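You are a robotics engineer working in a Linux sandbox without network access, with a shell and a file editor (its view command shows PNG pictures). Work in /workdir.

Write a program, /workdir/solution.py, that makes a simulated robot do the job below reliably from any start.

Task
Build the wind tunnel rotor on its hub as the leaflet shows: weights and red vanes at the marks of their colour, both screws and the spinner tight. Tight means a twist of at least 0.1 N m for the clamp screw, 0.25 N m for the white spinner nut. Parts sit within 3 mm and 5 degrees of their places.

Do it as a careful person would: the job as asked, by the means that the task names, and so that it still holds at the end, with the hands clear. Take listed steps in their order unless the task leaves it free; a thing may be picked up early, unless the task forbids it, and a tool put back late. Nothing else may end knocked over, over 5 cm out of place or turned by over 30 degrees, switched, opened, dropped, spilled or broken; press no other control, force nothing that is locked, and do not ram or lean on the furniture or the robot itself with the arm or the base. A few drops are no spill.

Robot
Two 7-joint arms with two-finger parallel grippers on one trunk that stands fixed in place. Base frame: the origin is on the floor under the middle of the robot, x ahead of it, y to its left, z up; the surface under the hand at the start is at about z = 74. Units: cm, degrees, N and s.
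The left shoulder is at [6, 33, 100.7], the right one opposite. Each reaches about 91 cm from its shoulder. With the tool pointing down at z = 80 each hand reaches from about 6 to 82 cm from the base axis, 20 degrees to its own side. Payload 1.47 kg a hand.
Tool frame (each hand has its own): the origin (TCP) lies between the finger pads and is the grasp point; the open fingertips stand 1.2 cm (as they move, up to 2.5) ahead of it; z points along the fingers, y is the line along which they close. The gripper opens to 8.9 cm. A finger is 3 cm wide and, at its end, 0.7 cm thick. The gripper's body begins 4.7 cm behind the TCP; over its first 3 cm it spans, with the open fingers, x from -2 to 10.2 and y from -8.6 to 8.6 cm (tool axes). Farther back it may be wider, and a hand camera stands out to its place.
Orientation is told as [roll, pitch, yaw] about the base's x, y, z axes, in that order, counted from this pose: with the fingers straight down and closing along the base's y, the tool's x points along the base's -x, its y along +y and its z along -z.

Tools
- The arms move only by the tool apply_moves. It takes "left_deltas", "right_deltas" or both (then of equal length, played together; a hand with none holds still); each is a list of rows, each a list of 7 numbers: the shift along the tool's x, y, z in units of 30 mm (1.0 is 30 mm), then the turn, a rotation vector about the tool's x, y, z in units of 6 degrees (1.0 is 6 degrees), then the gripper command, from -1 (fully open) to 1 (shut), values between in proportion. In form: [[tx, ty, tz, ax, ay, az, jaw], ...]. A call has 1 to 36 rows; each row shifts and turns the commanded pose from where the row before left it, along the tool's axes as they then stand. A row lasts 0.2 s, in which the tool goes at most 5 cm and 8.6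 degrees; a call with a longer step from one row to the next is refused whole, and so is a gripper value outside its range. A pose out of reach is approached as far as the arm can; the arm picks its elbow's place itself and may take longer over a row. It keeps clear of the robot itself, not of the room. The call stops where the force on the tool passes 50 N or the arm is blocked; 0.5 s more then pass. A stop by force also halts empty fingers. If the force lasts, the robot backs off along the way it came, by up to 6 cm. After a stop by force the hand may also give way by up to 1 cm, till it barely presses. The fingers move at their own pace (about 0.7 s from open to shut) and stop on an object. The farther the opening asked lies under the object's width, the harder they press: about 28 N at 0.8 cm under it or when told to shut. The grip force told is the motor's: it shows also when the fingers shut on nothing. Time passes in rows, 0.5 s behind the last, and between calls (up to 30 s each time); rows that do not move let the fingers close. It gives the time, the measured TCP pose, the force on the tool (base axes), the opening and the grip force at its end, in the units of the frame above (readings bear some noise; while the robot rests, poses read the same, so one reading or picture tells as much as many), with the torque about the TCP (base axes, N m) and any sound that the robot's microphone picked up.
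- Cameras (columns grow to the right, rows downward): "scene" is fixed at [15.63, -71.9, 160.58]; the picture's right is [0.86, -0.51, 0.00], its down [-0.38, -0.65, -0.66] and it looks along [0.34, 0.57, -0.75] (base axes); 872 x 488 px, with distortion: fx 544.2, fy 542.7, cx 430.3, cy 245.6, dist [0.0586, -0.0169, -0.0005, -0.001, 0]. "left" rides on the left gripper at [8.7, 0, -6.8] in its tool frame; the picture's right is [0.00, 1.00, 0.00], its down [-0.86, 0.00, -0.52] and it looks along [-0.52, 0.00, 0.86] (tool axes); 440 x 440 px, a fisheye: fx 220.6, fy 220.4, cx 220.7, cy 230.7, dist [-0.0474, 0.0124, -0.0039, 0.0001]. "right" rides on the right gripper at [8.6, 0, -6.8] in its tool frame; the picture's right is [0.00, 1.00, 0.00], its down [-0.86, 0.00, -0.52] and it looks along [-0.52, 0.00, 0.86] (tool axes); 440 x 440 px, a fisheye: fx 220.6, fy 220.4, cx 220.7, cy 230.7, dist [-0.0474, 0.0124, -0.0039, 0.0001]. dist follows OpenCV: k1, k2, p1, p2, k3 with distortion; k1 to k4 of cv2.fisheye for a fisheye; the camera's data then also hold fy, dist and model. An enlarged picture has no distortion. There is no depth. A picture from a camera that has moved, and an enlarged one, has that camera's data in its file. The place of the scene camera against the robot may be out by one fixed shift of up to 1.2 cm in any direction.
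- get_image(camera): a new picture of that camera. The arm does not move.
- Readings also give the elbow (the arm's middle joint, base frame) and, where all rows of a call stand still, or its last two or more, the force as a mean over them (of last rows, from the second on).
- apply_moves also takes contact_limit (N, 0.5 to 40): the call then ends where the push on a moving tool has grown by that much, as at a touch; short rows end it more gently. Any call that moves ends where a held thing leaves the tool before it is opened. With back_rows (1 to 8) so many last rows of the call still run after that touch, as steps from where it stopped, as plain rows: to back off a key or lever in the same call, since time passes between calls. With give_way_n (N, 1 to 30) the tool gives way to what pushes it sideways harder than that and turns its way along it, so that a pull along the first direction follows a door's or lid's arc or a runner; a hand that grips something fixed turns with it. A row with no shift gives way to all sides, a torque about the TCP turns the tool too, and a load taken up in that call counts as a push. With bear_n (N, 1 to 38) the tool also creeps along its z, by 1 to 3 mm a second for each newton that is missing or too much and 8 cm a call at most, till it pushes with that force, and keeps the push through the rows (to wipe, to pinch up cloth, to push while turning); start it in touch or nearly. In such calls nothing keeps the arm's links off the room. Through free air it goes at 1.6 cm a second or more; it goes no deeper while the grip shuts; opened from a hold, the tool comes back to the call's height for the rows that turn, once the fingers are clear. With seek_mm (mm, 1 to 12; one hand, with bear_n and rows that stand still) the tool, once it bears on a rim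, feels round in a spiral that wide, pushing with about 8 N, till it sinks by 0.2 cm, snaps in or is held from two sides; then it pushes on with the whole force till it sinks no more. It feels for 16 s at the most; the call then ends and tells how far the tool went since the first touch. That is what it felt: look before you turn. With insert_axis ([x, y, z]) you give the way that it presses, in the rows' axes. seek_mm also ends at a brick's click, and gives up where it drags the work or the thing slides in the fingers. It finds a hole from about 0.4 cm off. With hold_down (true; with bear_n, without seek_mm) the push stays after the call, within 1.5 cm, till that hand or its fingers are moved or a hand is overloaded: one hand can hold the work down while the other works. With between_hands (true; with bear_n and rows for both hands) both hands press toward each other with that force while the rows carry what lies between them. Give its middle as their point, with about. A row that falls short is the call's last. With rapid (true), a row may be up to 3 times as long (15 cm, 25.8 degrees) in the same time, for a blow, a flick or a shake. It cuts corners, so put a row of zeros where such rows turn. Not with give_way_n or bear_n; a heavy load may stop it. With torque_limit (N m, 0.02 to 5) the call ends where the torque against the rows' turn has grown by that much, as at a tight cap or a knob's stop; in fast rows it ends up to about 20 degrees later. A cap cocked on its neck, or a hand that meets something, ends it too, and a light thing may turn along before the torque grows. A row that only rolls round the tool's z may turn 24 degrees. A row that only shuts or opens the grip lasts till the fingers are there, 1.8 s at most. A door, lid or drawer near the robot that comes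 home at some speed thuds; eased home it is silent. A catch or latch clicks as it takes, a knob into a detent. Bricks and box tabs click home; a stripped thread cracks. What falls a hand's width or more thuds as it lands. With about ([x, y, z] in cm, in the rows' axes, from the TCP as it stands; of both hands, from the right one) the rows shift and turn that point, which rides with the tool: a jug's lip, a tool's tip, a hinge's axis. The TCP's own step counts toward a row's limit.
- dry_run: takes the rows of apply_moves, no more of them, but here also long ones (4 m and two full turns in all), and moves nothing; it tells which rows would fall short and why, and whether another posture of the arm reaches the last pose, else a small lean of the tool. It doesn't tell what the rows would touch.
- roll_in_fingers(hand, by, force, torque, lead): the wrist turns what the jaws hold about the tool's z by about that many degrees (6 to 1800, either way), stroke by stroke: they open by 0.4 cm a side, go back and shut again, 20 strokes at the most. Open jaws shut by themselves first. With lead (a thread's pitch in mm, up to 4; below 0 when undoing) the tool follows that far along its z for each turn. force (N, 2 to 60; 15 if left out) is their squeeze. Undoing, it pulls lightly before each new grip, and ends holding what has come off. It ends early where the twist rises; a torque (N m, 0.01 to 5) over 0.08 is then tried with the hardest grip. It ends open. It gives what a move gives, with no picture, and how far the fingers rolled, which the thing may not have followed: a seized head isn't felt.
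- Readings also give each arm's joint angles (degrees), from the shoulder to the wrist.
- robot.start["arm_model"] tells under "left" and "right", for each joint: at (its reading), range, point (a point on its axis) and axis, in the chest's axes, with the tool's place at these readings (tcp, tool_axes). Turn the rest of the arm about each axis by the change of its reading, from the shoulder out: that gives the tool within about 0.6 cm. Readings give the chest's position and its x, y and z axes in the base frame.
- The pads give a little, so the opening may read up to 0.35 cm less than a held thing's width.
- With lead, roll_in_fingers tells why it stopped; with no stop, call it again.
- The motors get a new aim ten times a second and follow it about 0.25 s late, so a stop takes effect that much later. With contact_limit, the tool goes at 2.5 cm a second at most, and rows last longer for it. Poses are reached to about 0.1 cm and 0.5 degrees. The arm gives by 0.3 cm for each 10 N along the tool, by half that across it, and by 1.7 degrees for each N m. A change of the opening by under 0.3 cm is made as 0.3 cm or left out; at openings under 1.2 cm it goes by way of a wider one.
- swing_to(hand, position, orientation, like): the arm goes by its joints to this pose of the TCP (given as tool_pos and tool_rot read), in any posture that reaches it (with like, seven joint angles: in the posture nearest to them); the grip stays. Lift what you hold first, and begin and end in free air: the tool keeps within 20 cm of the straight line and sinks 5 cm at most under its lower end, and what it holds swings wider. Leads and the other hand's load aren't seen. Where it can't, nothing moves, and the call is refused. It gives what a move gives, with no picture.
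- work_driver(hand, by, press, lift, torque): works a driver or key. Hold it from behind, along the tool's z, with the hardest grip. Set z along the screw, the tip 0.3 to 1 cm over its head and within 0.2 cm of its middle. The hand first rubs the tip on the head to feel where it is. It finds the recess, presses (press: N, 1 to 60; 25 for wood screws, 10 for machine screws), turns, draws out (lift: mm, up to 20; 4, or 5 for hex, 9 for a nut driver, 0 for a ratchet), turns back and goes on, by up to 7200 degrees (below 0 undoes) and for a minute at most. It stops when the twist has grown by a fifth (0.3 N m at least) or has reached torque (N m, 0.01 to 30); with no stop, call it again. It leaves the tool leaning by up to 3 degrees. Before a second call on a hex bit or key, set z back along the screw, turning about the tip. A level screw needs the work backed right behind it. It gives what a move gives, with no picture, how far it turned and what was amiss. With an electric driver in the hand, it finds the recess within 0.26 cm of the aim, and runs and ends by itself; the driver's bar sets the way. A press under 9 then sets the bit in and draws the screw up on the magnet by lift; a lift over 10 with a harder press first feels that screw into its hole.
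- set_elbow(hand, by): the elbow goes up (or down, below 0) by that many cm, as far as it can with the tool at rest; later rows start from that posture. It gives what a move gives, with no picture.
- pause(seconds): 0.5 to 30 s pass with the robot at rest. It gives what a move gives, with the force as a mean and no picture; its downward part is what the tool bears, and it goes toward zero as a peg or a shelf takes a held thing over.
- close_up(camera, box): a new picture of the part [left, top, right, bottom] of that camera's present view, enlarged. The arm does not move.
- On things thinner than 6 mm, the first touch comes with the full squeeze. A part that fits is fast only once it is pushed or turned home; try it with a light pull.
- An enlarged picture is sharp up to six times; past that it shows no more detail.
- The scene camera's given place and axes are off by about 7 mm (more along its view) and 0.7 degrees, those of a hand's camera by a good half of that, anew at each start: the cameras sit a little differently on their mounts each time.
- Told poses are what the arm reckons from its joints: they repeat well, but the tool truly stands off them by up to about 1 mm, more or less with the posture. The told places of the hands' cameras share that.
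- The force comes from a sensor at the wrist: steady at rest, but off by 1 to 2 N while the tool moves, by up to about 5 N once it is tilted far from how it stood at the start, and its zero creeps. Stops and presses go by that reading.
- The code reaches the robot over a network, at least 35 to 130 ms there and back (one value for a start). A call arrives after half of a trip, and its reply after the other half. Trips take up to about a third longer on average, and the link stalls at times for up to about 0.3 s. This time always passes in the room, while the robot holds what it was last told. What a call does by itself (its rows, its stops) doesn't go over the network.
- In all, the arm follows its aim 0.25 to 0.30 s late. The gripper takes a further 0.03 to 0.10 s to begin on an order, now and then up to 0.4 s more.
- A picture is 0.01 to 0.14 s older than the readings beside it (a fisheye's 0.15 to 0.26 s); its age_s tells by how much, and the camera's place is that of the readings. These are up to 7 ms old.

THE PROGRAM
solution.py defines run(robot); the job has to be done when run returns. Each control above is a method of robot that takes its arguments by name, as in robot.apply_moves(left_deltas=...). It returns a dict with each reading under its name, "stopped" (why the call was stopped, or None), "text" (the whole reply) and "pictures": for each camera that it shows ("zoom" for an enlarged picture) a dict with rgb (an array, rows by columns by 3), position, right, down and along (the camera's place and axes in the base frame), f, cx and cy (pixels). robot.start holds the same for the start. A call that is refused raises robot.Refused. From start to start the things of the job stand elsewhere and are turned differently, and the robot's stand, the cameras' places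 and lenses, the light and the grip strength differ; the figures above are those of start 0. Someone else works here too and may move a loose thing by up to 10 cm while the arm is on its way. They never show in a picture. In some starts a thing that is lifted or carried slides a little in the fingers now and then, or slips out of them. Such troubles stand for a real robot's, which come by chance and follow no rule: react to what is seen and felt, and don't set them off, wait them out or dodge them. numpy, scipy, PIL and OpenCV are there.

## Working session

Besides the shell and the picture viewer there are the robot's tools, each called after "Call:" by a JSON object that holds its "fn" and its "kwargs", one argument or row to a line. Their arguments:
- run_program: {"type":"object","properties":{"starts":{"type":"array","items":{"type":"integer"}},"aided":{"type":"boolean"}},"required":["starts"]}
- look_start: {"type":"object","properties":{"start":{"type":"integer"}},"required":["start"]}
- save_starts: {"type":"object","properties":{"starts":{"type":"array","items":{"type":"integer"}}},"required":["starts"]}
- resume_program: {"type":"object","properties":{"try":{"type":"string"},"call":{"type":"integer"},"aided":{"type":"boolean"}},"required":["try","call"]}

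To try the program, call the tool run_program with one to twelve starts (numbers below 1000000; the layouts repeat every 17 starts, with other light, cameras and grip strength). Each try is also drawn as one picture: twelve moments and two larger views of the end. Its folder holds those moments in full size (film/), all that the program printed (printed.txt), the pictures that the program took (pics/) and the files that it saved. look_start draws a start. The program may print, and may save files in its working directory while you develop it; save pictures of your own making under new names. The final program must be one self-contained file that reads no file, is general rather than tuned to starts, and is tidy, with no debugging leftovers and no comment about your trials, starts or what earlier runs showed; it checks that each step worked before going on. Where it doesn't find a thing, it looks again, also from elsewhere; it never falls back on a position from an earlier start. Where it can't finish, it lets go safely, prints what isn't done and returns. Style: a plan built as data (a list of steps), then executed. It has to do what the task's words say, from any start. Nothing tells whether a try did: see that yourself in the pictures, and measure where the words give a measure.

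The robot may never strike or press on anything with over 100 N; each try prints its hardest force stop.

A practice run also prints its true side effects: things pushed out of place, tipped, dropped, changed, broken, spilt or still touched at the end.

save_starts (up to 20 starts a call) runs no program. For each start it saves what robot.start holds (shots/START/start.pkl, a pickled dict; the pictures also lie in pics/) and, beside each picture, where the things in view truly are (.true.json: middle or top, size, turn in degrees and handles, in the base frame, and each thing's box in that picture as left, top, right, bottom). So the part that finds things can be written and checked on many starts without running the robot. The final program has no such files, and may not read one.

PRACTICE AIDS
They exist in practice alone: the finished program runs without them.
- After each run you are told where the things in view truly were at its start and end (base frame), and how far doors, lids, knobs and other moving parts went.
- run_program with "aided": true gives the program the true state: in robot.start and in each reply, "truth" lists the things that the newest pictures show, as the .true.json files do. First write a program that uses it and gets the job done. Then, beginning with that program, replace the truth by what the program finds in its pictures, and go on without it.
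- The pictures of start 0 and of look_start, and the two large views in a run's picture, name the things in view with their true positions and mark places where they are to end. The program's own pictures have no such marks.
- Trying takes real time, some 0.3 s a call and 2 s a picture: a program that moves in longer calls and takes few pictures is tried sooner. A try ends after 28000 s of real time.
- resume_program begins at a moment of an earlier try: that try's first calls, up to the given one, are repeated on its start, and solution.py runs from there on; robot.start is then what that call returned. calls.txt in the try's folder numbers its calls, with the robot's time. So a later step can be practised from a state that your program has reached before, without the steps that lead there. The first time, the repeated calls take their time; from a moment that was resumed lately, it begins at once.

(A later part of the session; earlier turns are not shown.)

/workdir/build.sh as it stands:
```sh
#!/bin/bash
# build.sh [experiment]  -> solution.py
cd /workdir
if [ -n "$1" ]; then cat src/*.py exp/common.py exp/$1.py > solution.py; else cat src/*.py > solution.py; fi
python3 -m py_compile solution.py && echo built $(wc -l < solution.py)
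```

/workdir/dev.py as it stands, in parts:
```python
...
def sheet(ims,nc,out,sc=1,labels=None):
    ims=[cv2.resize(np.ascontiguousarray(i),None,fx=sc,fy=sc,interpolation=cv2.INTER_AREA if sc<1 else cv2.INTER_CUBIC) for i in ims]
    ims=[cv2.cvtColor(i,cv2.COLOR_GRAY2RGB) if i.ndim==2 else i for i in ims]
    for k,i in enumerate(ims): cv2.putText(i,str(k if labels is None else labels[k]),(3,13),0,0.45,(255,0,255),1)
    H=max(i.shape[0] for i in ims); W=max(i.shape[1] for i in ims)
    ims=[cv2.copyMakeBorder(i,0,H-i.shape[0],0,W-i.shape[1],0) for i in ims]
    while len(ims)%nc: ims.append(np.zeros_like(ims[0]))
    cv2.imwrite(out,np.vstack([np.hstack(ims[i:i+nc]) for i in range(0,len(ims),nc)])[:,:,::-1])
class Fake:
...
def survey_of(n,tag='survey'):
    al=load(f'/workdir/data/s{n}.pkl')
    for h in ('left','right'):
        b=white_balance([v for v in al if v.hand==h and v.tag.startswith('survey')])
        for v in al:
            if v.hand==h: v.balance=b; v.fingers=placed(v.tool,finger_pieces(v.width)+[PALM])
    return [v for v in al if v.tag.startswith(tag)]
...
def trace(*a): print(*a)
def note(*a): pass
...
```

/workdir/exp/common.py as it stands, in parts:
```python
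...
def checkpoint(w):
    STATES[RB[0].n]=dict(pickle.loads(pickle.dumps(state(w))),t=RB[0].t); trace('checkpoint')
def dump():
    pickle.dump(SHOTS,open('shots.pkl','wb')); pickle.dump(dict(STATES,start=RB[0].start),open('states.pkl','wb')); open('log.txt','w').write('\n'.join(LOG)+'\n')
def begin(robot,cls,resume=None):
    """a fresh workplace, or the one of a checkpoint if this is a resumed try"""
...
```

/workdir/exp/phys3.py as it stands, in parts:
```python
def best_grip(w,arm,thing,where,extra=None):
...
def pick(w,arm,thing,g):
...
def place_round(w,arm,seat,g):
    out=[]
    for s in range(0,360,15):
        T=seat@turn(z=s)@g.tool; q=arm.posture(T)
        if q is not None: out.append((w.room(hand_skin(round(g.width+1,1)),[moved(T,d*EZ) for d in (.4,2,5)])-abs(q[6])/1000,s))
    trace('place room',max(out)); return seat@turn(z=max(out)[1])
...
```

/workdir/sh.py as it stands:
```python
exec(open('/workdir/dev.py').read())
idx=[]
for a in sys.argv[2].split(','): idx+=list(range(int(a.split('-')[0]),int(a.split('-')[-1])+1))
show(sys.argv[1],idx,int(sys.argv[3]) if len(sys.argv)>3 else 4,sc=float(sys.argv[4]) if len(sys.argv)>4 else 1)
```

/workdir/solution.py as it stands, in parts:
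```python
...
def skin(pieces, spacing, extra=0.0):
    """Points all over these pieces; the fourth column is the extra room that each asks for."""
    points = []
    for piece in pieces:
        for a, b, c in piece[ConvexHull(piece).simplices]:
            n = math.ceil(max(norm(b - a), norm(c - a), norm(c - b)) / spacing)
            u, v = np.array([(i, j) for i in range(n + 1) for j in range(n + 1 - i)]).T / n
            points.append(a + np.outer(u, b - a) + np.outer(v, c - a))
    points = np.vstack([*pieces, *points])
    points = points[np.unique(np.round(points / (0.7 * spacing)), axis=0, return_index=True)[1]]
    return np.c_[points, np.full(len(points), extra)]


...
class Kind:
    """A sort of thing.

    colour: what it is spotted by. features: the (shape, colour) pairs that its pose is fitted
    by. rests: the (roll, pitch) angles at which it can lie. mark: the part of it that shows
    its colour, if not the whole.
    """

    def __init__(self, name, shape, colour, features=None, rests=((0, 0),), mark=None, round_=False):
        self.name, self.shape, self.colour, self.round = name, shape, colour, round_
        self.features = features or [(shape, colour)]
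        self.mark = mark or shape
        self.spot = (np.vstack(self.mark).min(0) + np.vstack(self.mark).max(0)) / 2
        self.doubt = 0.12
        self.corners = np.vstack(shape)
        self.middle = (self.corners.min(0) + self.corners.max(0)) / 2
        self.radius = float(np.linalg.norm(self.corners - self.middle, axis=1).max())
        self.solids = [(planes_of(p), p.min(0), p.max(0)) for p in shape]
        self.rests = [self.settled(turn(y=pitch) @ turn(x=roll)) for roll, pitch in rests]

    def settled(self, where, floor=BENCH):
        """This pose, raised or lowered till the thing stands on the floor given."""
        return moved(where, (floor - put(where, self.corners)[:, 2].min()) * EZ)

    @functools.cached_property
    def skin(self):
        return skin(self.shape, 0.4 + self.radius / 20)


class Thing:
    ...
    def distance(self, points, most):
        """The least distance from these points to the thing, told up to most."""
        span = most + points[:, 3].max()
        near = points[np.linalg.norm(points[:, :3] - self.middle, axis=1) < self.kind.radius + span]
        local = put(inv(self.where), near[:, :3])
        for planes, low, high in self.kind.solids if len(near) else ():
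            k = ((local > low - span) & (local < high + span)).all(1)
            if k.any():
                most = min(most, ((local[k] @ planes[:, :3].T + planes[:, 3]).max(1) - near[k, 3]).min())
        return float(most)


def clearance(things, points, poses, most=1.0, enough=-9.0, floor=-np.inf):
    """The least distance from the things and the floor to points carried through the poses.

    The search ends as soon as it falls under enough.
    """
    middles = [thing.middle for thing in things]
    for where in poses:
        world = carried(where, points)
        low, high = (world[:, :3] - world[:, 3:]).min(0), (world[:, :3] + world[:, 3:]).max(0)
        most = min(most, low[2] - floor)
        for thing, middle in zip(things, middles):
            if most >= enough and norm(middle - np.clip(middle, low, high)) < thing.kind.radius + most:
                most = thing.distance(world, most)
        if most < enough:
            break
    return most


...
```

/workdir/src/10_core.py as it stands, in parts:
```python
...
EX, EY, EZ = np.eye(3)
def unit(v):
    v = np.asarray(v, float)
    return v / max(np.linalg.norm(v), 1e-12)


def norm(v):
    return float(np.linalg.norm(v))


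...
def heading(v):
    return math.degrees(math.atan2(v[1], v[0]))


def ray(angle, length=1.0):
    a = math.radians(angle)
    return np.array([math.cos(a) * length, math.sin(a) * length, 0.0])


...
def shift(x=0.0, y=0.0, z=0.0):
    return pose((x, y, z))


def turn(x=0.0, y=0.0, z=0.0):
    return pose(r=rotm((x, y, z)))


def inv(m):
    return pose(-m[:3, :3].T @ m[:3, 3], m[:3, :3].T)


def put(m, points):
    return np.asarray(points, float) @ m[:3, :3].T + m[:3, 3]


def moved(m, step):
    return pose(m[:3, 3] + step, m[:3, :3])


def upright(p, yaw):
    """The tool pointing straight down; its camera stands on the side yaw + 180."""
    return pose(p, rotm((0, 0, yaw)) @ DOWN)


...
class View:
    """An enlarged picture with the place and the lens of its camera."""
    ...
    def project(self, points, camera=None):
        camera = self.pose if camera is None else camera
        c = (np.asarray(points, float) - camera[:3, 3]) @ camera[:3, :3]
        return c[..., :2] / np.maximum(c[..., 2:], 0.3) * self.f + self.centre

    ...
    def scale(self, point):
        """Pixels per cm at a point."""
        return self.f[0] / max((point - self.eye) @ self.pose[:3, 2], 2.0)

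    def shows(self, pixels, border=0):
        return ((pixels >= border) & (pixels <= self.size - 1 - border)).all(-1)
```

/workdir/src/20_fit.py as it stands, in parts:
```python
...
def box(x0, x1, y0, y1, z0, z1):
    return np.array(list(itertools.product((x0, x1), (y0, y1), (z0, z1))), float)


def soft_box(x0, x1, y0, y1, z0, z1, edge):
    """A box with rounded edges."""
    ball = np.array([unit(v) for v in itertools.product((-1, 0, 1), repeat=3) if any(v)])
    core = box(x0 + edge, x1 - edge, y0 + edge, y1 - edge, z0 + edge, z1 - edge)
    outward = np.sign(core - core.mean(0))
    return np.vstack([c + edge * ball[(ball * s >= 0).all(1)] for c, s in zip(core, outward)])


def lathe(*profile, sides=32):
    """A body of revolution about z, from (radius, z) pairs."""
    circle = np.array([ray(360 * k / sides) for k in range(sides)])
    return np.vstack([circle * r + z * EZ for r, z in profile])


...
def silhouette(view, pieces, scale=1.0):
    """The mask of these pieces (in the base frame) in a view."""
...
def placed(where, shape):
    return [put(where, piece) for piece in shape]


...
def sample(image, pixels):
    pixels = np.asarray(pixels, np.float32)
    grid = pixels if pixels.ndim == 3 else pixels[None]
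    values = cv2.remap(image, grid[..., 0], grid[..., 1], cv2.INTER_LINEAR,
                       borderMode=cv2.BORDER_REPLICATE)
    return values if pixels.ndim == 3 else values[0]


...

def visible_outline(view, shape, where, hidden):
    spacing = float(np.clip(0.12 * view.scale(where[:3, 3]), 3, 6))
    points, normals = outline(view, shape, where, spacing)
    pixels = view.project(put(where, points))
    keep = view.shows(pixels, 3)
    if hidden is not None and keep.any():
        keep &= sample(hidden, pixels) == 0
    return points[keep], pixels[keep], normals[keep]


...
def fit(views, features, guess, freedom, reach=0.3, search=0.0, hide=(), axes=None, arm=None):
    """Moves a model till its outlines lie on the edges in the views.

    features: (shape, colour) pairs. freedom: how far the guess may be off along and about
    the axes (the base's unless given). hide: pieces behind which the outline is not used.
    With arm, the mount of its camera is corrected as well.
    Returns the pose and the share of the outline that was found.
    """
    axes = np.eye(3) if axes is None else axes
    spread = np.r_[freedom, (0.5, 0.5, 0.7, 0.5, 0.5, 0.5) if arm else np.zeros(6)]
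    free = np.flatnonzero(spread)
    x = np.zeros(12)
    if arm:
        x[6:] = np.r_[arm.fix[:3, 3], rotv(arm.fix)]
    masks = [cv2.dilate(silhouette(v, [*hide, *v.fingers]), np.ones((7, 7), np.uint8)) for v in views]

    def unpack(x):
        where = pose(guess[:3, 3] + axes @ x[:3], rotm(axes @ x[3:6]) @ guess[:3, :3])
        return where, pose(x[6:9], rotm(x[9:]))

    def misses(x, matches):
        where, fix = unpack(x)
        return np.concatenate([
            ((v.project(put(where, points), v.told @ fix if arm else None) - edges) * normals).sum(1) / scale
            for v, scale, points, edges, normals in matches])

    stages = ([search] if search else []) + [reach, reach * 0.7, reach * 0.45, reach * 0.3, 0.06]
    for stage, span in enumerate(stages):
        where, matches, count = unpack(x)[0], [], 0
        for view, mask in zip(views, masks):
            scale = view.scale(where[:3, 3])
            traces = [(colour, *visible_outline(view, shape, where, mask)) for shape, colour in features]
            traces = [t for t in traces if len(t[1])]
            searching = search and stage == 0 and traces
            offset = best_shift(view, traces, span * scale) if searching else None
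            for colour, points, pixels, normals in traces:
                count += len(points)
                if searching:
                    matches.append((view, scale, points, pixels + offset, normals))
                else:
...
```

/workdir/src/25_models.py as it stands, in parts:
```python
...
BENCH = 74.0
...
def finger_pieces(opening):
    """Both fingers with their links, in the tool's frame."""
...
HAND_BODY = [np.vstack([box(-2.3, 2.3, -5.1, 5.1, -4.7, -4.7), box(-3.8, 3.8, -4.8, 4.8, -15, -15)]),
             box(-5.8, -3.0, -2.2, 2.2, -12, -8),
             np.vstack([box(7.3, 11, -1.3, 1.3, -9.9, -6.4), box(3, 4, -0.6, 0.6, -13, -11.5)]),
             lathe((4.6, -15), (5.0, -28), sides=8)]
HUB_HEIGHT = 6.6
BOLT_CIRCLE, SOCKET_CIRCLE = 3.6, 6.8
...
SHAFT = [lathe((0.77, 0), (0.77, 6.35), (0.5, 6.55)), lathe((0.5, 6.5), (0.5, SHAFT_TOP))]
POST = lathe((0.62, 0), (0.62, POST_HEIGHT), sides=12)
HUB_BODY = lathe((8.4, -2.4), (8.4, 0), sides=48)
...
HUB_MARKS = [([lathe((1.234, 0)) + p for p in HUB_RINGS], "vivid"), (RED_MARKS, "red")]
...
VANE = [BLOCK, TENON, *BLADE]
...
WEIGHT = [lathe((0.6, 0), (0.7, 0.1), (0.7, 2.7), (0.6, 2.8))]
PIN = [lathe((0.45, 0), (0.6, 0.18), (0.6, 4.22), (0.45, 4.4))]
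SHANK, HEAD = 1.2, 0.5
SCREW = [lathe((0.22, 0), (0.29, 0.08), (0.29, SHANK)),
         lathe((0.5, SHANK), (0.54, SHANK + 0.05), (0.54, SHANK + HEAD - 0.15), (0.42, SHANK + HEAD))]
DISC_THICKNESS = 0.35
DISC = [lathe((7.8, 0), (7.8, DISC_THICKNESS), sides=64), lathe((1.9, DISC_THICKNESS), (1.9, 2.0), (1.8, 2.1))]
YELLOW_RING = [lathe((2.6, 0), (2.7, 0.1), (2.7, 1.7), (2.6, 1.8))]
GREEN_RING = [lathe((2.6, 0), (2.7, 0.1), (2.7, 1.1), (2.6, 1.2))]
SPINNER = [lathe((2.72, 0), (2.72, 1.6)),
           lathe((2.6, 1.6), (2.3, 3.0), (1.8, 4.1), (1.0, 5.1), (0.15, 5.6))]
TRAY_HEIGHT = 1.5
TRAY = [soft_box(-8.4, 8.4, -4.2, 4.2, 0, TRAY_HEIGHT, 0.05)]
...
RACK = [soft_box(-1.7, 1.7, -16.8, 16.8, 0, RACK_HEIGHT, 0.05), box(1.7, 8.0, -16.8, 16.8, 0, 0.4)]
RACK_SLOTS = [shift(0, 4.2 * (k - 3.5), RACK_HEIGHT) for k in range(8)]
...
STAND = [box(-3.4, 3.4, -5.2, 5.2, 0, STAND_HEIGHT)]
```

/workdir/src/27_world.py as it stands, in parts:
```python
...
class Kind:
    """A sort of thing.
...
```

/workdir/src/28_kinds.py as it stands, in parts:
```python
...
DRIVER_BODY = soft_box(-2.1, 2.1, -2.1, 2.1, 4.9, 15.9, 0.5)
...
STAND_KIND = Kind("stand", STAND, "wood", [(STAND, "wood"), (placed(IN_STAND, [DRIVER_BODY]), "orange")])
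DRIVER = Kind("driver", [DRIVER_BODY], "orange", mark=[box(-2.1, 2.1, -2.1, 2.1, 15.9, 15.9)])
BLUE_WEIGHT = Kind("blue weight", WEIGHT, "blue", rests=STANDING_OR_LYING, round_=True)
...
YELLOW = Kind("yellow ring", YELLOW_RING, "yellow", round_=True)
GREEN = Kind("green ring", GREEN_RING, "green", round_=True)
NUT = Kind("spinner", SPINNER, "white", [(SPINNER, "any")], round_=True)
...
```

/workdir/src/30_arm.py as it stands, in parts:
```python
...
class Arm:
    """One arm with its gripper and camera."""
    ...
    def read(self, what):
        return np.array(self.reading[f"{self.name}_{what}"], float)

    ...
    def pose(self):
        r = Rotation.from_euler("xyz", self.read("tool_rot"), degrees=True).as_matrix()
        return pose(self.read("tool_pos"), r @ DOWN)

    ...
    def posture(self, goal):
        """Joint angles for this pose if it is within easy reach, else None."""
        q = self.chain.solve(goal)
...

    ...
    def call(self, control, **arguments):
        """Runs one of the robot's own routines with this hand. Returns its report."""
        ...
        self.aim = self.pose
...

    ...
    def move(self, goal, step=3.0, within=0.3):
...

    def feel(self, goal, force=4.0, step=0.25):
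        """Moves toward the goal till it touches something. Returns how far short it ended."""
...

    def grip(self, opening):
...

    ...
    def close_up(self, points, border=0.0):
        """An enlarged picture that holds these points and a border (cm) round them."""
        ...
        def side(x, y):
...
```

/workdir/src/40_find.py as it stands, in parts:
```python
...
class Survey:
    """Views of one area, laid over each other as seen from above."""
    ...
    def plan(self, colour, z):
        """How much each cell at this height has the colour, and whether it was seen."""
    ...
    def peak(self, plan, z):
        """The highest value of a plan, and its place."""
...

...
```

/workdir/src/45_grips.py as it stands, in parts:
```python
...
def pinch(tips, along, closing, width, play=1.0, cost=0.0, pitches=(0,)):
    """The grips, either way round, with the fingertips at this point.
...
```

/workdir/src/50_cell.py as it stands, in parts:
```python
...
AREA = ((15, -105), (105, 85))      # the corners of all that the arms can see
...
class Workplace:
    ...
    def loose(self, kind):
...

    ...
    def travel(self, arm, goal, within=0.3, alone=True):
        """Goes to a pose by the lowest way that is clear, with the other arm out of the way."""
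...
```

```bash
cd /workdir && python3 - <<'E'
s=open('src/28_kinds.py').read()
s=s.replace('''DRIVER = Kind("driver", [DRIVER_BODY], "orange", mark=''','''BIT = [lathe((0.04, -6.5), (0.28, -5.75), (0.28, -4.5)), lathe((0.32, -4.5), (0.32, 2.1))]
DRIVER = Kind("driver", [DRIVER_BODY, lathe((0.55, 2.1), (1.45, 3.0), (1.45, 4.9), sides=12), *BIT], "orange",
              [([DRIVER_BODY], "orange"), (BIT, "any")], mark=''')
open('src/28_kinds.py','w').write(s)
E
cat exp/proto.txt > exp/phys3.py && cat >> exp/phys3.py <<'E'
def short(t): return ' | '.join(l for l in t.split('\n') if not l.startswith(('left_','right_','time_s','chest','left j','right j')))
def run(robot):
    w=begin(robot,Workplace,'016_start0'); L,R=w.arms
    try:
        d=w.loose(DRIVER)[0]
        gs=[g for g in pinch(9.9*EZ,-EZ,EY,4.2,1.6) if R.posture(d.where@g.tool) is not None]
        g=max(gs,key=lambda g:g.tool[0,0]); T=d.where@g.tool
        R.opening=6; w.travel(R,T@shift(z=-9),.1); trace('short',R.feel(T,4,.5)); R.grip(0)
        R.load,R.hold=d,shift(z=(R.pose-T)[2,3])@inv(g.tool)
        trace('lift',R.feel(moved(R.aim,8*EZ),15,.5),R.read('force'))
        h=put(R.hub,ray(67.5,3.6)+2.75*EZ)
        H=upright(h+(R.hold[2,3]+6.5)*EZ,heading(h-R.hub[:3,3])+90)
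        w.travel(R,moved(H,3*EZ),.1); v=R.close_up(h+2*EZ,2); note([v],DRIVER,v.tool@R.hold)
        R.move(moved(H,.7*EZ),1,.05); v=R.close_up(h+1*EZ,2); note([v],DRIVER,v.tool@R.hold)
        trace(put(R.pose@R.hold,(0,0,-6.5))-h); checkpoint(w)
        for i in range(2):
            trace(short(R.call('work_driver',by=3600,press=10,lift=4,torque=.3)),put(R.pose@R.hold,(0,0,-6.5))-h,R.read('force'),R.read('tool_rot'))
            v=R.close_up(h+1*EZ,2); note([v],DRIVER,v.tool@R.hold); checkpoint(w)
        R.move(moved(R.aim,3*EZ),1); v=R.close_up(h+1*EZ,2); note([v],DRIVER,v.tool@R.hold); checkpoint(w)
    finally:
        dump(); print('\n'.join(l for l in LOG if l[0]=='['))
E
./build.sh phys3
```

```text
built 1396
```

Call:
{"fn": "resume_program", "kwargs": {
  "try": "016_start0",
  "call": 339
}}

```text
start 0: the program ran to its end; ended at 666 s after 15 calls; force stops 0; side effects: rig tools power is still touched; picture: runs/018_start0/film.png
truly, at the start (base frame, cm): brass balance weight middle [32.3, 41.5, 75.4], turned -33.0 degrees; brass balance weight middle [36.3, 12.9, 76.0], turned -51.0 degrees; blue balance weight middle [37.5, 31.7, 75.4], turned 97.0 degrees; blue balance weight middle [38.9, 9.6, 76.0], turned -51.0 degrees; steel dowel pin middle [49.7, 24.7, 76.2], turned -67.0 degrees; steel dowel pin middle [36.9, 18.8, 76.8], turned -51.0 degrees; black rotor vane middle [58.2, -33.3, 76.6], turned -76.0 degrees; black rotor vane middle [70.4, -30.3, 76.6], turned -76.0 degrees; red gauge vane middle [43.5, -16.6, 75.1], turned 77.0 degrees; black rotor vane middle [62.2, -32.3, 76.6], turned -76.0 degrees; black rotor vane middle [74.5, -29.3, 76.6], turned -76.0 degrees; black rotor vane middle [54.1, -34.3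, 76.6], turned -76.0 degrees; red gauge vane middle [67.1, -3.5, 75.1], turned 136.0 degrees; black rotor vane middle [45.5, -27.4, 75.1], turned 14.0 degrees; rotor clamp disc middle [61.4, 15.4, 75.0], turned 8.0 degrees; yellow power ring middle [47.4, 31.1, 74.9], turned 30.0 degrees
truly, at the end (base frame, cm): steel dowel pin middle [51.0, -7.2, 81.8], turned -77.0 degrees; steel dowel pin middle [57.9, -5.3, 81.2], turned -55.0 degrees; black rotor vane middle [58.2, -33.3, 76.6], turned -76.0 degrees; black rotor vane middle [70.4, -30.3, 76.6], turned -76.0 degrees; red gauge vane middle [43.5, -16.6, 75.1], turned 77.0 degrees; black rotor vane middle [62.2, -32.3, 76.6], turned -76.0 degrees; black rotor vane middle [74.5, -29.3, 76.6], turned -76.0 degrees; black rotor vane middle [54.1, -34.3, 76.6], turned -76.0 degrees; red gauge vane middle [67.1, -3.5, 75.1], turned 136.0 degrees; black rotor vane middle [45.5, -27.4, 75.1], turned 14.0 degrees; rotor clamp disc middle [54.5, -6.3, 83.0], turned 104.0 degrees; yellow power ring middle [47.4, 31.1, 74.9], turned 30.0 degrees; green radio ring middle [48.6, 43.9, 74.7], turned 17.0 degrees; clamp screw middle [53.6, -2.7, 82.1], turned -79.0 degrees; white spinner nut middle [49.4, -48.7, 76.8], turned 81.0 degrees; electric cross screwdriver middle [53.4, -2.7, 100.9], turned -73.0 degrees
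[341 599s r6 p0] short -0.08
[343 605s r12 p0] lift 0.13 [ 0.3 -0.3 -3.5]
[348 614s r22 p2] [-0.08  0.04  0.7 ]
[348 614s r22 p2] checkpoint
[349 643s r51 p2] heard: click | turned: 0.0 | stopped: the twist has grown [ 0.08 -0.06 -0.92] [ 0.5 -0.2 -5.2] [   0.3    0.2 -165. ]
[350 643s r52 p3] checkpoint
[351 664s r82 p3] heard: click, click | turned: 0.0 | stopped: the twist has grown [ 0.07 -0.06 -0.93] [ 0.4  0.3 -5.5] [   0.5    0.2 -163. ]
[352 664s r83 p4] checkpoint
[354 666s r86 p5] checkpoint
```

```bash
cd /workdir && python3 sh.py 018_start0 0-5 5 0.65
```

```text
(no output)
```

View /workdir/v/a.png

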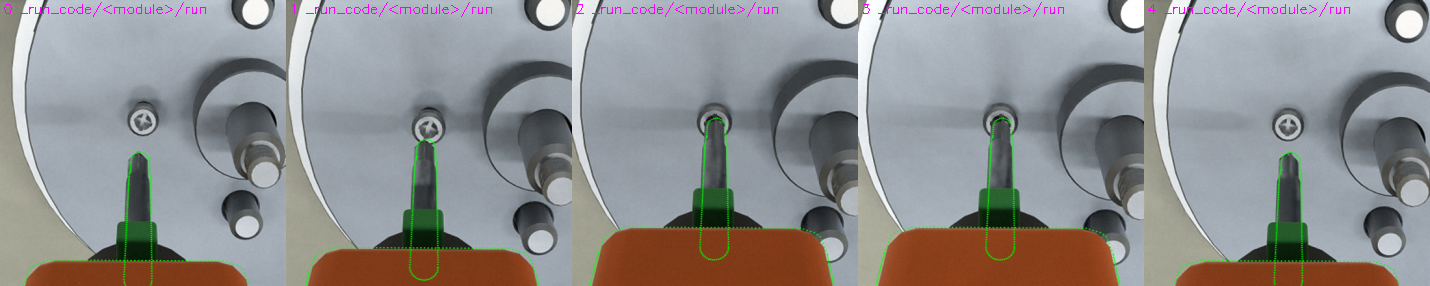

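```bash
cd /workdir
cat exp/proto.txt > exp/phys3.py && cat >> exp/phys3.py <<'E'
def short(t): return ' | '.join(l for l in t.split('\n') if not l.startswith(('left_','right_','time_s','chest','left j','right j')))
def run(robot):
    w=begin(robot,Workplace,'018_start0'); L,R=w.arms
    try:
        d=R.load; T=d.where@inv(R.hold)
        w.travel(R,moved(T,9*EZ),.1); R.move(moved(T,7*EZ),1,.05)
        trace('back',R.feel(moved(T,-.5*EZ),6,.5)-.5,R.read('force'))
        R.grip(6); R.load=None; R.move(moved(R.aim,9*EZ),1.5); checkpoint(w)
        for k,z,A in ((YELLOW,3.5,L),(GREEN,5.3,L),(NUT,6.5,R)):
            t=w.loose(k)[0]; r,g=best_grip(w,A,t,t.where); pick(w,A,t,g)
            T=place_round(w,A,A.hub@shift(z=z),g)@inv(A.hold); up=7.9-z
            w.travel(A,moved(T,(up+2)*EZ)); A.move(moved(T,(up+.4)*EZ),within=.06)
            for i in range(2): trace(k.name,A.feel(moved(T,-.5*EZ),4,.3)-.5,A.read('force'),(A.pose-T)[:2,3])
            v=A.close_up(put(A.pose@A.hold,k.corners),1.0); note([v],k,v.tool@A.hold); checkpoint(w)
            if k is NUT:
                for j in range(3):
                    s=A.call('roll_in_fingers',by=1800,lead=1.5,torque=.4)
                    trace(short(s),(A.pose-T)[:3,3],A.read('force'),A.read('wrist_torque'),A.width,A.read('tool_rot'))
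                    v=A.close_up(put(A.pose@A.hold,k.corners),1.0); note([v],k,v.tool@A.hold); checkpoint(w)
            t.where=A.pose@A.hold; A.grip(A.width+1.0); A.load=None; t.fitted=True
            A.move(moved(A.aim,9*EZ),1.5); v=A.close_up(put(t.where,k.corners),2.0); note([v],k,A.hub@shift(z=z)); checkpoint(w)
    finally:
        dump(); print('\n'.join(l for l in LOG if l[0]=='['))
E
./build.sh phys3
```

```text
built 1398
```

Call:
{"fn": "resume_program", "kwargs": {
  "try": "018_start0",
  "call": 354
}}

```text
start 0: the program ran to its end; ended at 943 s after 70 calls; force stops 0; side effects: none; picture: runs/019_start0/film.png
truly, at the start (base frame, cm): brass balance weight middle [32.3, 41.5, 75.4], turned -33.0 degrees; brass balance weight middle [36.3, 12.9, 76.0], turned -51.0 degrees; blue balance weight middle [37.5, 31.7, 75.4], turned 97.0 degrees; blue balance weight middle [38.9, 9.6, 76.0], turned -51.0 degrees; steel dowel pin middle [49.7, 24.7, 76.2], turned -67.0 degrees; steel dowel pin middle [36.9, 18.8, 76.8], turned -51.0 degrees; black rotor vane middle [58.2, -33.3, 76.6], turned -76.0 degrees; black rotor vane middle [70.4, -30.3, 76.6], turned -76.0 degrees; red gauge vane middle [43.5, -16.6, 75.1], turned 77.0 degrees; black rotor vane middle [62.2, -32.3, 76.6], turned -76.0 degrees; black rotor vane middle [74.5, -29.3, 76.6], turned -76.0 degrees; black rotor vane middle [54.1, -34.3, 76.6], turned -76.0 degrees; red gauge vane middle [67.1, -3.5, 75.1], turned 136.0 degrees; black rotor vane middle [45.5, -27.4, 75.1], turned 14.0 degrees; rotor clamp disc middle [61.4, 15.4, 75.0], turned 8.0 degrees; yellow power ring middle [47.4, 31.1, 74.9], turned 30.0 degrees
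truly, at the end (base frame, cm): steel dowel pin middle [51.0, -7.2, 81.8], turned -77.0 degrees; steel dowel pin middle [57.9, -5.3, 81.2], turned -55.0 degrees; black rotor vane middle [58.2, -33.3, 76.6], turned -76.0 degrees; black rotor vane middle [70.4, -30.3, 76.6], turned -76.0 degrees; red gauge vane middle [43.5, -16.6, 75.1], turned 77.0 degrees; black rotor vane middle [62.2, -32.3, 76.6], turned -76.0 degrees; black rotor vane middle [74.5, -29.3, 76.6], turned -76.0 degrees; black rotor vane middle [54.1, -34.3, 76.6], turned -76.0 degrees; red gauge vane middle [67.1, -3.5, 75.1], turned 136.0 degrees; black rotor vane middle [45.5, -27.4, 75.1], turned 14.0 degrees; rotor clamp disc middle [54.5, -6.3, 83.0], turned 104.0 degrees; yellow power ring middle [54.5, -6.2, 85.0], turned -8.0 degrees; green radio ring middle [54.2, 45.4, 74.7], turned 17.0 degrees; clamp screw middle [39.5, 15.5, 75.9], turned -51.0 degrees; clamp screw middle [53.6, -2.7, 82.1], turned -79.0 degrees; white spinner nut middle [54.4, -6.2, 90.0], turned -162.0 degrees
[359 680s r107 p0] back 0.00 [ 0.5 -0.1 -2. ]
[361 683s r110 p0] checkpoint
[365 693s r116 p1] hover yellow ring [ 0.04 -0.07  0.  ] 0.00 1.00
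[367 697s r118 p1] short 0.01
[368 699s r119 p1] width 5.30
[371 702s r123 p2] inhand [-0.02  0.07  0.  ] [-0.03  0.04  0.01] 0.98
[371 702s r124 p2] place room (np.float64(0.999650512933788), 285)
[374 713s r134 p2] yellow ring 0.06 [ 1.2 -1.  -0.7] [ 0.09 -0.01]
[375 714s r136 p2] yellow ring 0.07 [ 0.7 -0.6 -0.6] [0.09 0.  ]
[376 714s r137 p3] checkpoint
[379 718s r140 p4] checkpoint
[382 725s r145 p5] hover green ring [ 0.02 -0.08  0.  ] 0.00 0.99
[384 729s r147 p5] short -0.01
[385 731s r148 p5] width 0.00
[388 734s r152 p6] inhand [ 0.  0. -0.] [-0.05  0.01 -0.01] 0.00
[388 734s r152 p6] place room (np.float64(0.9422473480991865), 270)
[391 743s r158 p6] green ring 2.47 [ 0.7 -0.4  0.1] [ 0.06 -0.01]
[392 744s r159 p6] green ring 2.47 [ 0.6 -0.3 -0.1] [ 0.06 -0.01]
[393 744s r159 p7] checkpoint
[396 748s r162 p8] checkpoint
[400 759s r168 p9] hover spinner [-0.01 -0.02  0.  ] 0.00 0.85
[404 765s r172 p9] short 0.04
[405 767s r174 p9] width 5.27
[408 771s r178 p10] inhand [-0.05  0.04  0.  ] [-0.01  0.04  0.04] 0.70
[408 771s r178 p10] place room (np.float64(0.4319383195854017), 75)
[413 781s r189 p10] spinner 0.99 [ 0.3 -0.2  0.3] [0.01 0.03]
[414 782s r190 p10] spinner 0.99 [ 0.9 -0.1  0.5] [0.01 0.03]
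[415 782s r191 p11] checkpoint
[416 847s r251 p11] fingers rolled: 1130.0 | strokes: 7 [-0.   -0.01  0.58] [ 0.3 -0.1  0. ] [ 0.    0.04 -0.02] 6.63 [ 0.1  0.1 46.9]
[417 847s r252 p12] checkpoint
[418 906s r307 p12] fingers rolled: 900.0 | strokes: 6 [0.04 0.04 0.38] [ 0.3 -0.2 -0.1] [0.03 0.05 0.  ] 6.63 [ 0.  -0.9 46.6]
[419 906s r308 p13] checkpoint
[420 939s r336 p13] fingers rolled: 132.0 | strokes: 4 | stopped: the twist at the wrist rose to the torque asked for [ 0.03 -0.    0.37] [ 0.3 -0.1  0. ] [ 0.01  0.05 -0.01] 6.60 [  -0.4    1.1 -151.7]
[421 939s r336 p14] checkpoint
[424 943s r339 p15] checkpoint
```

```bash
cd /workdir && python3 sh.py 019_start0 0-3,7-14 6 0.55
```

```text
(no output)
```

View /workdir/v/a.png

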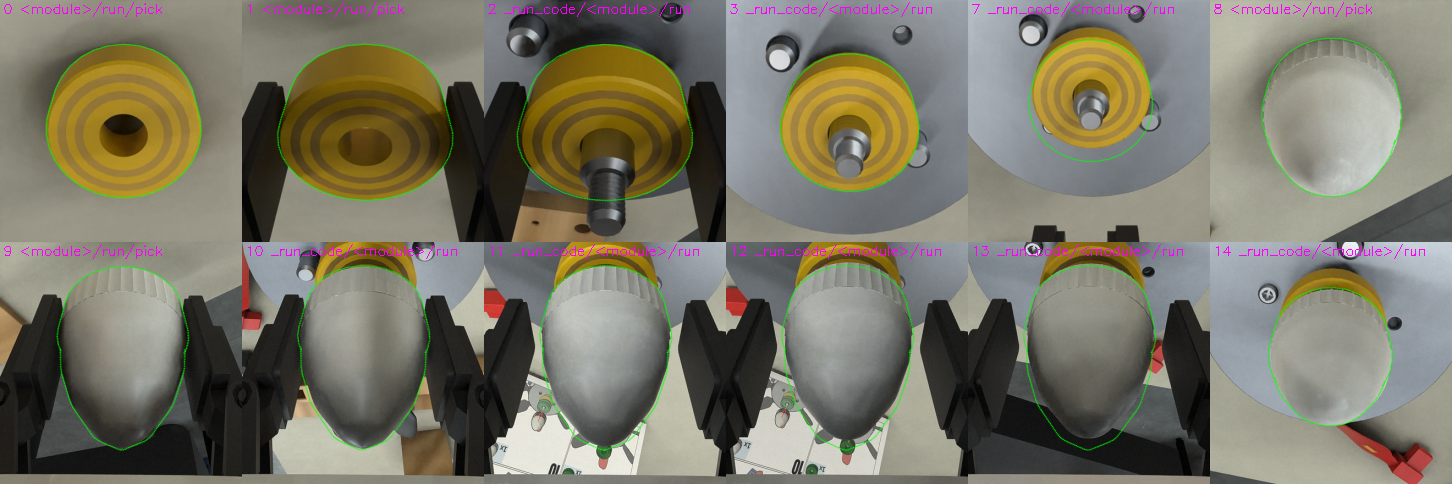

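```bash
cd /workdir
cat > t10.py <<'E'
exec(open('dev.py').read())
ims=[]
for n in range(17):
    vs=survey_of(n); S=Survey(vs,*AREA)
    _,p=S.peak(cv2.GaussianBlur(S.plan('orange',90)[0],(0,0),8),90); p[2]=85
    vs=[v for v in vs+[View(Fake(n).start['pictures']['scene'])] if v.shows(v.project(p),15)]
    vs=sorted(vs,key=lambda v:unit(v.eye-p)[0]*v.scale(p)**.3)[:2]
    for v in (vs+vs)[:2]:
        r=int(7*v.scale(p)); ims.append(cv2.resize(cv2.getRectSubPix(v.rgb,(2*r,2*r),tuple(v.project(p))),(120,120),interpolation=cv2.INTER_CUBIC))
sheet(ims,12,'v/a.png',1,[i//2 for i in range(34)])
E
python3 t10.py
```

```text
(no output)
```

View /workdir/v/a.png

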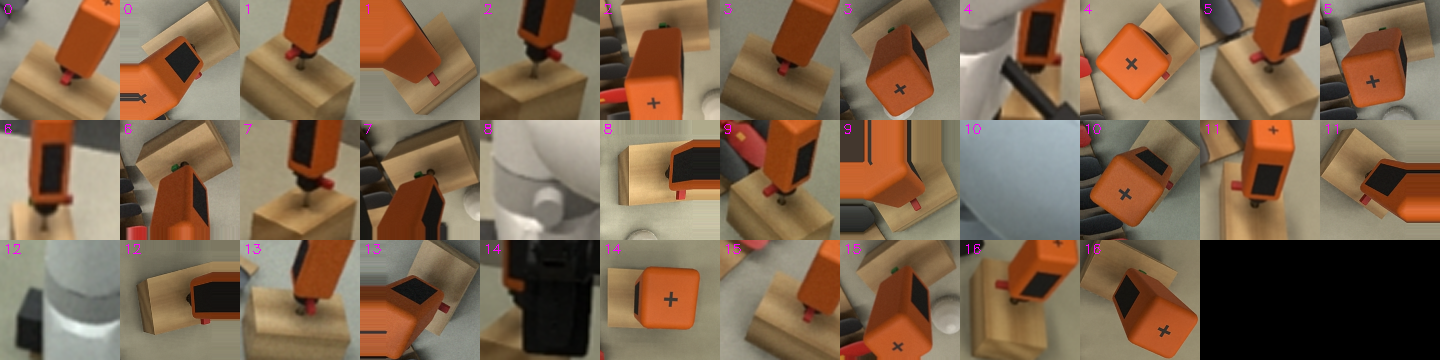

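```bash
cd /workdir && cp -r src src_old && python3 - <<'E'
def sub(f,a,b,n=1):
    s=open(f).read(); assert a in s,(f,a); open(f,'w').write(s.replace(a,b) if n==0 else s.replace(a,b,n))
f='src/20_fit.py'
sub(f,'''def visible_outline(view, shape, where, hidden):''','''def visible_outline(view, shape, where, fingers, hide):''')
sub(f,'''    if hidden is not None and keep.any():
        keep &= sample(hidden, pixels) == 0
''','''    if keep.any():
        keep &= sample(fingers, pixels) == 0
        for thing in hide:
            keep &= ~thing.hides(put(where, points), view.eye)
''')
sub(f,'hide: pieces behind which the outline is not used.','hide: things that may stand in the way.')
sub(f,'silhouette(v, [*hide, *v.fingers])','silhouette(v, v.fingers)')
sub(f,'visible_outline(view, shape, where, mask))','visible_outline(view, shape, where, mask, hide))')
f='src/25_models.py'
sub(f,'SHANK, HEAD = 1.2, 0.5','SHANK, HEAD = 1.0, 0.55')
sub(f,'DISC_THICKNESS = 0.35','DISC_THICKNESS = 0.32')
sub(f,'(2.7, 1.1), (2.6, 1.2))','(2.7, 1.2), (2.6, 1.3))')
sub(f,'lathe((2.72, 0), (2.72, 1.6))','lathe((2.7, 0), (2.7, 1.6))')
s=open(f).read()
s+='''
# The driver's origin is the tip of its bit.
DRIVER_BODY = soft_box(-2.1, 2.1, -2.1, 2.1, 11.4, 22.4, 0.5)
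BIT_TIP = lathe((0.04, 0), (0.28, 0.75), (0.28, 2.0))
DRIVER_SHAPE = [DRIVER_BODY, BIT_TIP, lathe((0.32, 2.0), (0.32, 8.6), sides=12),
                lathe((0.55, 8.6), (1.45, 9.5), (1.45, 11.4), sides=12), box(-3.15, 3.15, -0.4, 0.4, 10.0, 10.8)]
IN_STAND = shift(z=0.5)
'''
open(f,'w').write(s)
E
cat > src/27_world.py <<'E'


# ------------------------------------------------------- things, clearance

def planes_of(piece):
    return np.unique(np.round(ConvexHull(piece).equations, 3), axis=0)


def skin(pieces, spacing, extra=0.0):
    """Points all over these pieces; the fourth column is the extra room that each asks for."""
    points = []
    for piece in pieces:
        for a, b, c in piece[ConvexHull(piece).simplices]:
            n = math.ceil(max(norm(b - a), norm(c - a), norm(c - b)) / spacing)
            u, v = np.array([(i, j) for i in range(n + 1) for j in range(n + 1 - i)]).T / n
            points.append(a + np.outer(u, b - a) + np.outer(v, c - a))
    points = np.vstack([*pieces, *points])
    points = points[np.unique(np.round(points / (0.7 * spacing)), axis=0, return_index=True)[1]]
    return np.c_[points, np.full(len(points), extra)]


def carried(where, points):
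    return np.c_[put(where, points[:, :3]), points[:, 3]]


class Kind:
    """A sort of thing.

    colour: what it is spotted by. features: the (shape, colour) pairs that its pose is fitted
    by. rests: the (roll, pitch) angles at which it can lie. mark: the part of it that shows
    its colour, if not the whole. alike: the turns that leave it looking the same.
    """

    def __init__(self, name, shape, colour=None, features=None, rests=((0, 0),), mark=None, alike=None):
        self.name, self.shape, self.colour = name, shape, colour
        self.features = features or [(shape, colour)]
        self.mark = mark or shape
        self.alike = alike or [np.eye(4)]
        self.round = len(self.alike) > 2
        self.spot = (np.vstack(self.mark).min(0) + np.vstack(self.mark).max(0)) / 2
        self.corners = np.vstack(shape)
        self.middle = (self.corners.min(0) + self.corners.max(0)) / 2
        self.radius = float(np.linalg.norm(self.corners - self.middle, axis=1).max())
        self.solids = [(planes_of(p), p.min(0), p.max(0)) for p in shape]
        self.rests = [self.settled(turn(y=pitch) @ turn(x=roll)) for roll, pitch in rests]

    def settled(self, where, floor=BENCH):
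        """This pose, raised or lowered till the thing stands on the floor given."""
        return moved(where, (floor - put(where, self.corners)[:, 2].min()) * EZ)

    @functools.cached_property
    def skin(self):
        return skin(self.shape, 0.4 + self.radius / 20)


class Thing:
    """A thing at its place. It is sure once its pose is known well enough to plan a grip by."""

    def __init__(self, kind, where, quality=1.0, sure=False):
        self.kind, self.where, self.quality, self.sure = kind, where, quality, sure
        self.fitted = False

    @property
    def middle(self):
        return put(self.where, self.kind.middle)

    @property
    def corners(self):
        return put(self.where, self.kind.corners)

    @property
    def pieces(self):
        return placed(self.where, self.kind.shape)

    def distance(self, points, most):
        """The least distance from these points to the thing, told up to most."""
        span = most + points[:, 3].max()
        near = points[np.linalg.norm(points[:, :3] - self.middle, axis=1) < self.kind.radius + span]
        local = put(inv(self.where), near[:, :3])
        for planes, low, high in self.kind.solids if len(near) else ():
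            k = ((local > low - span) & (local < high + span)).all(1)
            if k.any():
                most = min(most, ((local[k] @ planes[:, :3].T + planes[:, 3]).max(1) - near[k, 3]).min())
        return float(most)

    def hides(self, points, eye):
        """Which of these points lie in the thing, or behind it as seen from the eye."""
        hidden = np.zeros(len(points), bool)
        sight = points - eye
        aside = np.linalg.norm(np.cross(sight, self.middle - eye), axis=1) / np.linalg.norm(sight, axis=1)
        if aside.min() < self.kind.radius:
            local = put(inv(self.where), np.vstack([eye, points]))
            for planes, _, _ in self.kind.solids:
                out = local @ planes[:, :3].T + planes[:, 3] + 0.04
                crossing = out[1:] / np.where(np.abs(out[1:] - out[0]) < 1e-9, 1e-9, out[1:] - out[0])
                enter = np.where(out[1:] > 0, np.where(out[0] > 0, 2, crossing), 0).max(1)
                hidden |= enter < np.where((out[0] > 0) & (out[1:] <= 0), crossing, 1).min(1)
        return hidden


def clearance(things, points, poses, most=1.0, enough=-9.0, floor=BENCH):
    """The least distance from the things and the floor to points carried through the poses.

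    The search ends as soon as it falls under enough.
    """
    middles = [thing.middle for thing in things]
    for where in poses:
        world = carried(where, points)
        low, high = (world[:, :3] - world[:, 3:]).min(0), (world[:, :3] + world[:, 3:]).max(0)
        most = min(most, low[2] - floor)
        for thing, middle in zip(things, middles):
            if most >= enough and norm(middle - np.clip(middle, low, high)) < thing.kind.radius + most:
                most = thing.distance(world, most)
        if most < enough:
            break
    return most


@functools.lru_cache(maxsize=None)
def hand(opening):
    """The gripper at this opening."""
    p = finger_pieces(opening)
    kind = Kind("hand", p + HAND_BODY)
    kind.skin = np.vstack([skin(p[0:2] + p[3:5], 0.45), skin([p[2], p[5]], 0.9, 0.25), skin(HAND_BODY, 1.3, 0.45)])
    return kind
E
cat > src/28_kinds.py <<'E'


# ------------------------------------------------------ the sorts of things

BOTH_WAYS = [np.eye(4), turn(z=180)]
ROUND = [turn(z=angle) for angle in range(0, 360, 15)]
STANDING_OR_LYING = ((0, 0), (0, 90))
VANE_RESTS = ((-75.5, -3.1), (-12, 14), (120, 0), (165, 5))


def reversible(length):
    return ROUND + [shift(z=length) @ turn(x=180) @ spin for spin in ROUND]


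def circle(radius, x=0.0, y=0.0, z=0.0):
    return lathe((radius, z)) + (x, y, 0)


FOREARM = Kind("forearm", [lathe((6, -5), (6, 37), sides=8)])
HUB = Kind("hub", [HUB_BODY, put(turn(z=-22.5), box(-7.5, 7.5, -7.5, 7.5, -HUB_HEIGHT, -5.0)),
                   lathe((5.5, -5.4), (5.5, -2.4), sides=12), *SHAFT,
                   *(POST + ray(a, BOLT_CIRCLE) for a in (67.5, 247.5))], "steel", HUB_MARKS)
LEAFLET = Kind("leaflet", [np.array([(x, y, z) for y in (-21.1, 21.1) for x, z in ((0, 0), (14.3, 26.3), (18.7, 0))])],
               "white", mark=[box(0, 6, -21, 21, 0, 0)])
TRAY_HOLES = {"weight": [(x, -2.1, 0.8) for x in (-6.3, -2.1, 2.1, 6.3)],
              "pin": [(x, 2.1, 0.7) for x in (-6.3, -2.1)], "screw": [(x, 2.1, 0.38) for x in (2.1, 6.3)]}
TRAY_KIND = Kind("tray", TRAY, "wood", [(TRAY, "wood"), (
    [circle(r, x, y, TRAY_HEIGHT) for holes in TRAY_HOLES.values() for x, y, r in holes], "any")])
RACK_KIND = Kind("rack", RACK, "not bench", [(RACK, "wood"), ([box(-1.7, 1.7, -16.8, 16.8, 2.6, 2.6)], "any")])
STAND_KIND = Kind("stand", STAND, "wood", [(STAND, "wood"), (placed(IN_STAND, [DRIVER_BODY]), "orange")])
DRIVER = Kind("driver", DRIVER_SHAPE, "orange", [([DRIVER_BODY], "orange"), ([BIT_TIP], "any")],
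              mark=[box(-2.1, 2.1, -2.1, 2.1, 22.4, 22.4)], alike=BOTH_WAYS)
BLUE_WEIGHT = Kind("blue weight", WEIGHT, "blue", rests=STANDING_OR_LYING, alike=reversible(2.8))
BRASS_WEIGHT = Kind("brass weight", WEIGHT, "yellow", rests=STANDING_OR_LYING, alike=reversible(2.8))
DOWEL = Kind("dowel pin", PIN, "metal", [(PIN, "any")], rests=STANDING_OR_LYING, alike=reversible(4.4))
RED_VANE = Kind("red vane", VANE, "red", rests=VANE_RESTS)
BLACK_VANE = Kind("black vane", VANE, "black", rests=VANE_RESTS)
DISC_HOLES = [circle(r, s * x, s * y, 0.2) for s in (1, -1) for r, x, y in ((0.38, 3.6, 0), (0.7, 0, 3.6))]
CLAMP = Kind("clamp disc", DISC, "white", [(DISC, "steel"), (DISC_HOLES, "any")], alike=BOTH_WAYS)
CLAMP_SCREW = Kind("screw", SCREW, "metal", [(SCREW, "any")], rests=((0, 75),), alike=ROUND)
YELLOW = Kind("yellow ring", YELLOW_RING, "yellow", alike=ROUND)
GREEN = Kind("green ring", GREEN_RING, "green", alike=ROUND)
NUT = Kind("spinner", SPINNER, "white", [(SPINNER, "any")], alike=ROUND)

# The places in the tray and the rack where each sort of part is kept.
SLOTS = {kind: (TRAY_KIND, [shift(x, y, z) for x, y, _ in TRAY_HOLES[holes]])
         for kind, holes, z in ((BLUE_WEIGHT, "weight", 0.6), (BRASS_WEIGHT, "weight", 0.6), (DOWEL, "pin", 0.6),
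                                (CLAMP_SCREW, "screw", 1.12))}
SLOTS[RED_VANE] = SLOTS[BLACK_VANE] = (RACK_KIND, RACK_SLOTS)
LOOK_ALIKE_ENDS = (LEAFLET, TRAY_KIND, RACK_KIND, CLAMP_SCREW)
STOCK = ((LEAFLET, 1), (CLAMP, 1), (RACK_KIND, 1), (TRAY_KIND, 1), (YELLOW, 1), (GREEN, 1), (RED_VANE, 2),
         (BLACK_VANE, 6), (NUT, 1), (BLUE_WEIGHT, 2), (BRASS_WEIGHT, 2), (DOWEL, 2), (CLAMP_SCREW, 2))
E
cat t7.py t7.sh; python3 - <<'E'
exec(open('/workdir/dev.py').read())
a=Arm(Fake(0),'left'); p=a.chain.points; print([round(norm(p[i+1]-p[i]),1) for i in range(6)], norm(p[5]-p[3]), a.chain.limits.tolist())
E
```

```text
exec(open('dev.py').read())
names={'blue bal':BLUE_WEIGHT,'brass':BRASS_WEIGHT,'dowel':DOWEL,'red':RED_VANE,'black':BLACK_VANE,'disc':CLAMP,'yellow':YELLOW}
R={}
for n in map(int,sys.argv[2:]):
    vs=survey_of(n); t0=time.time()
    H=vs[-1].extra['hub']
    S=Survey(vs,(15,-95),(105,75)); S.cover(placed(H,HUB.shape)); known=[Thing(HUB,H)]
    for k,m in ((LEAFLET,1),(CLAMP,1),(RACK_KIND,1),(TRAY_KIND,1),(STAND_KIND,1),(YELLOW,1),(GREEN,1),(NUT,1),(RED_VANE,2),(BLACK_VANE,6),(BLUE_WEIGHT,2),(BRASS_WEIGHT,2),(DOWEL,2),(CLAMP_SCREW,2)):
        g=spot(S,k,m,known); known+=g
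        d=k.doubt; k.doubt=9; 
        gs=guesses_for(S,k,known)
        spot(S,k,1,known); k.doubt=d
        tr=[t['centre'] for t in truth_of(n) for a,b in names.items() if b is k and a in t['name']]
        def s(t):
            e=min(norm((t.middle-c)[:2]) for c in tr) if tr else 0
            return '%d'%(100*t.quality)+('!(%.0f,%.0f e%.1f)'%(*t.middle[:2],e) if e>.6 else '')
        R.setdefault(k.name,[]).append('%d:'%n+','.join(s(t) for t in g)+('' if len(g)==m else ' MISSING')+'/%d'%(100*spot.rest[0].quality if spot.rest else 0))
    pickle.dump([(t.kind.name,t.where) for t in known],open(f'data/w{n}.pkl','wb'))
for k,v in R.items(): print(k,' '.join(v))
export OMP_NUM_THREADS=1 OPENBLAS_NUM_THREADS=1; (python3 t7.py a 0 1 2 3 4 5 6 7 8 > v/o1 &  python3 t7.py b 9 10 11 12 13 14 15 16 > v/o2; wait); paste -d' ' v/o1 v/o2
[0.0, 29.3, 5.2, 35.1, 0.0, 12.3] 35.11924543608533 [[-175.0, 175.0], [-116.0, 118.0], [-175.0, 175.0], [-3.0, 181.0], [-175.0, 175.0], [-95.0, 178.0], [-175.0, 175.0]]
```

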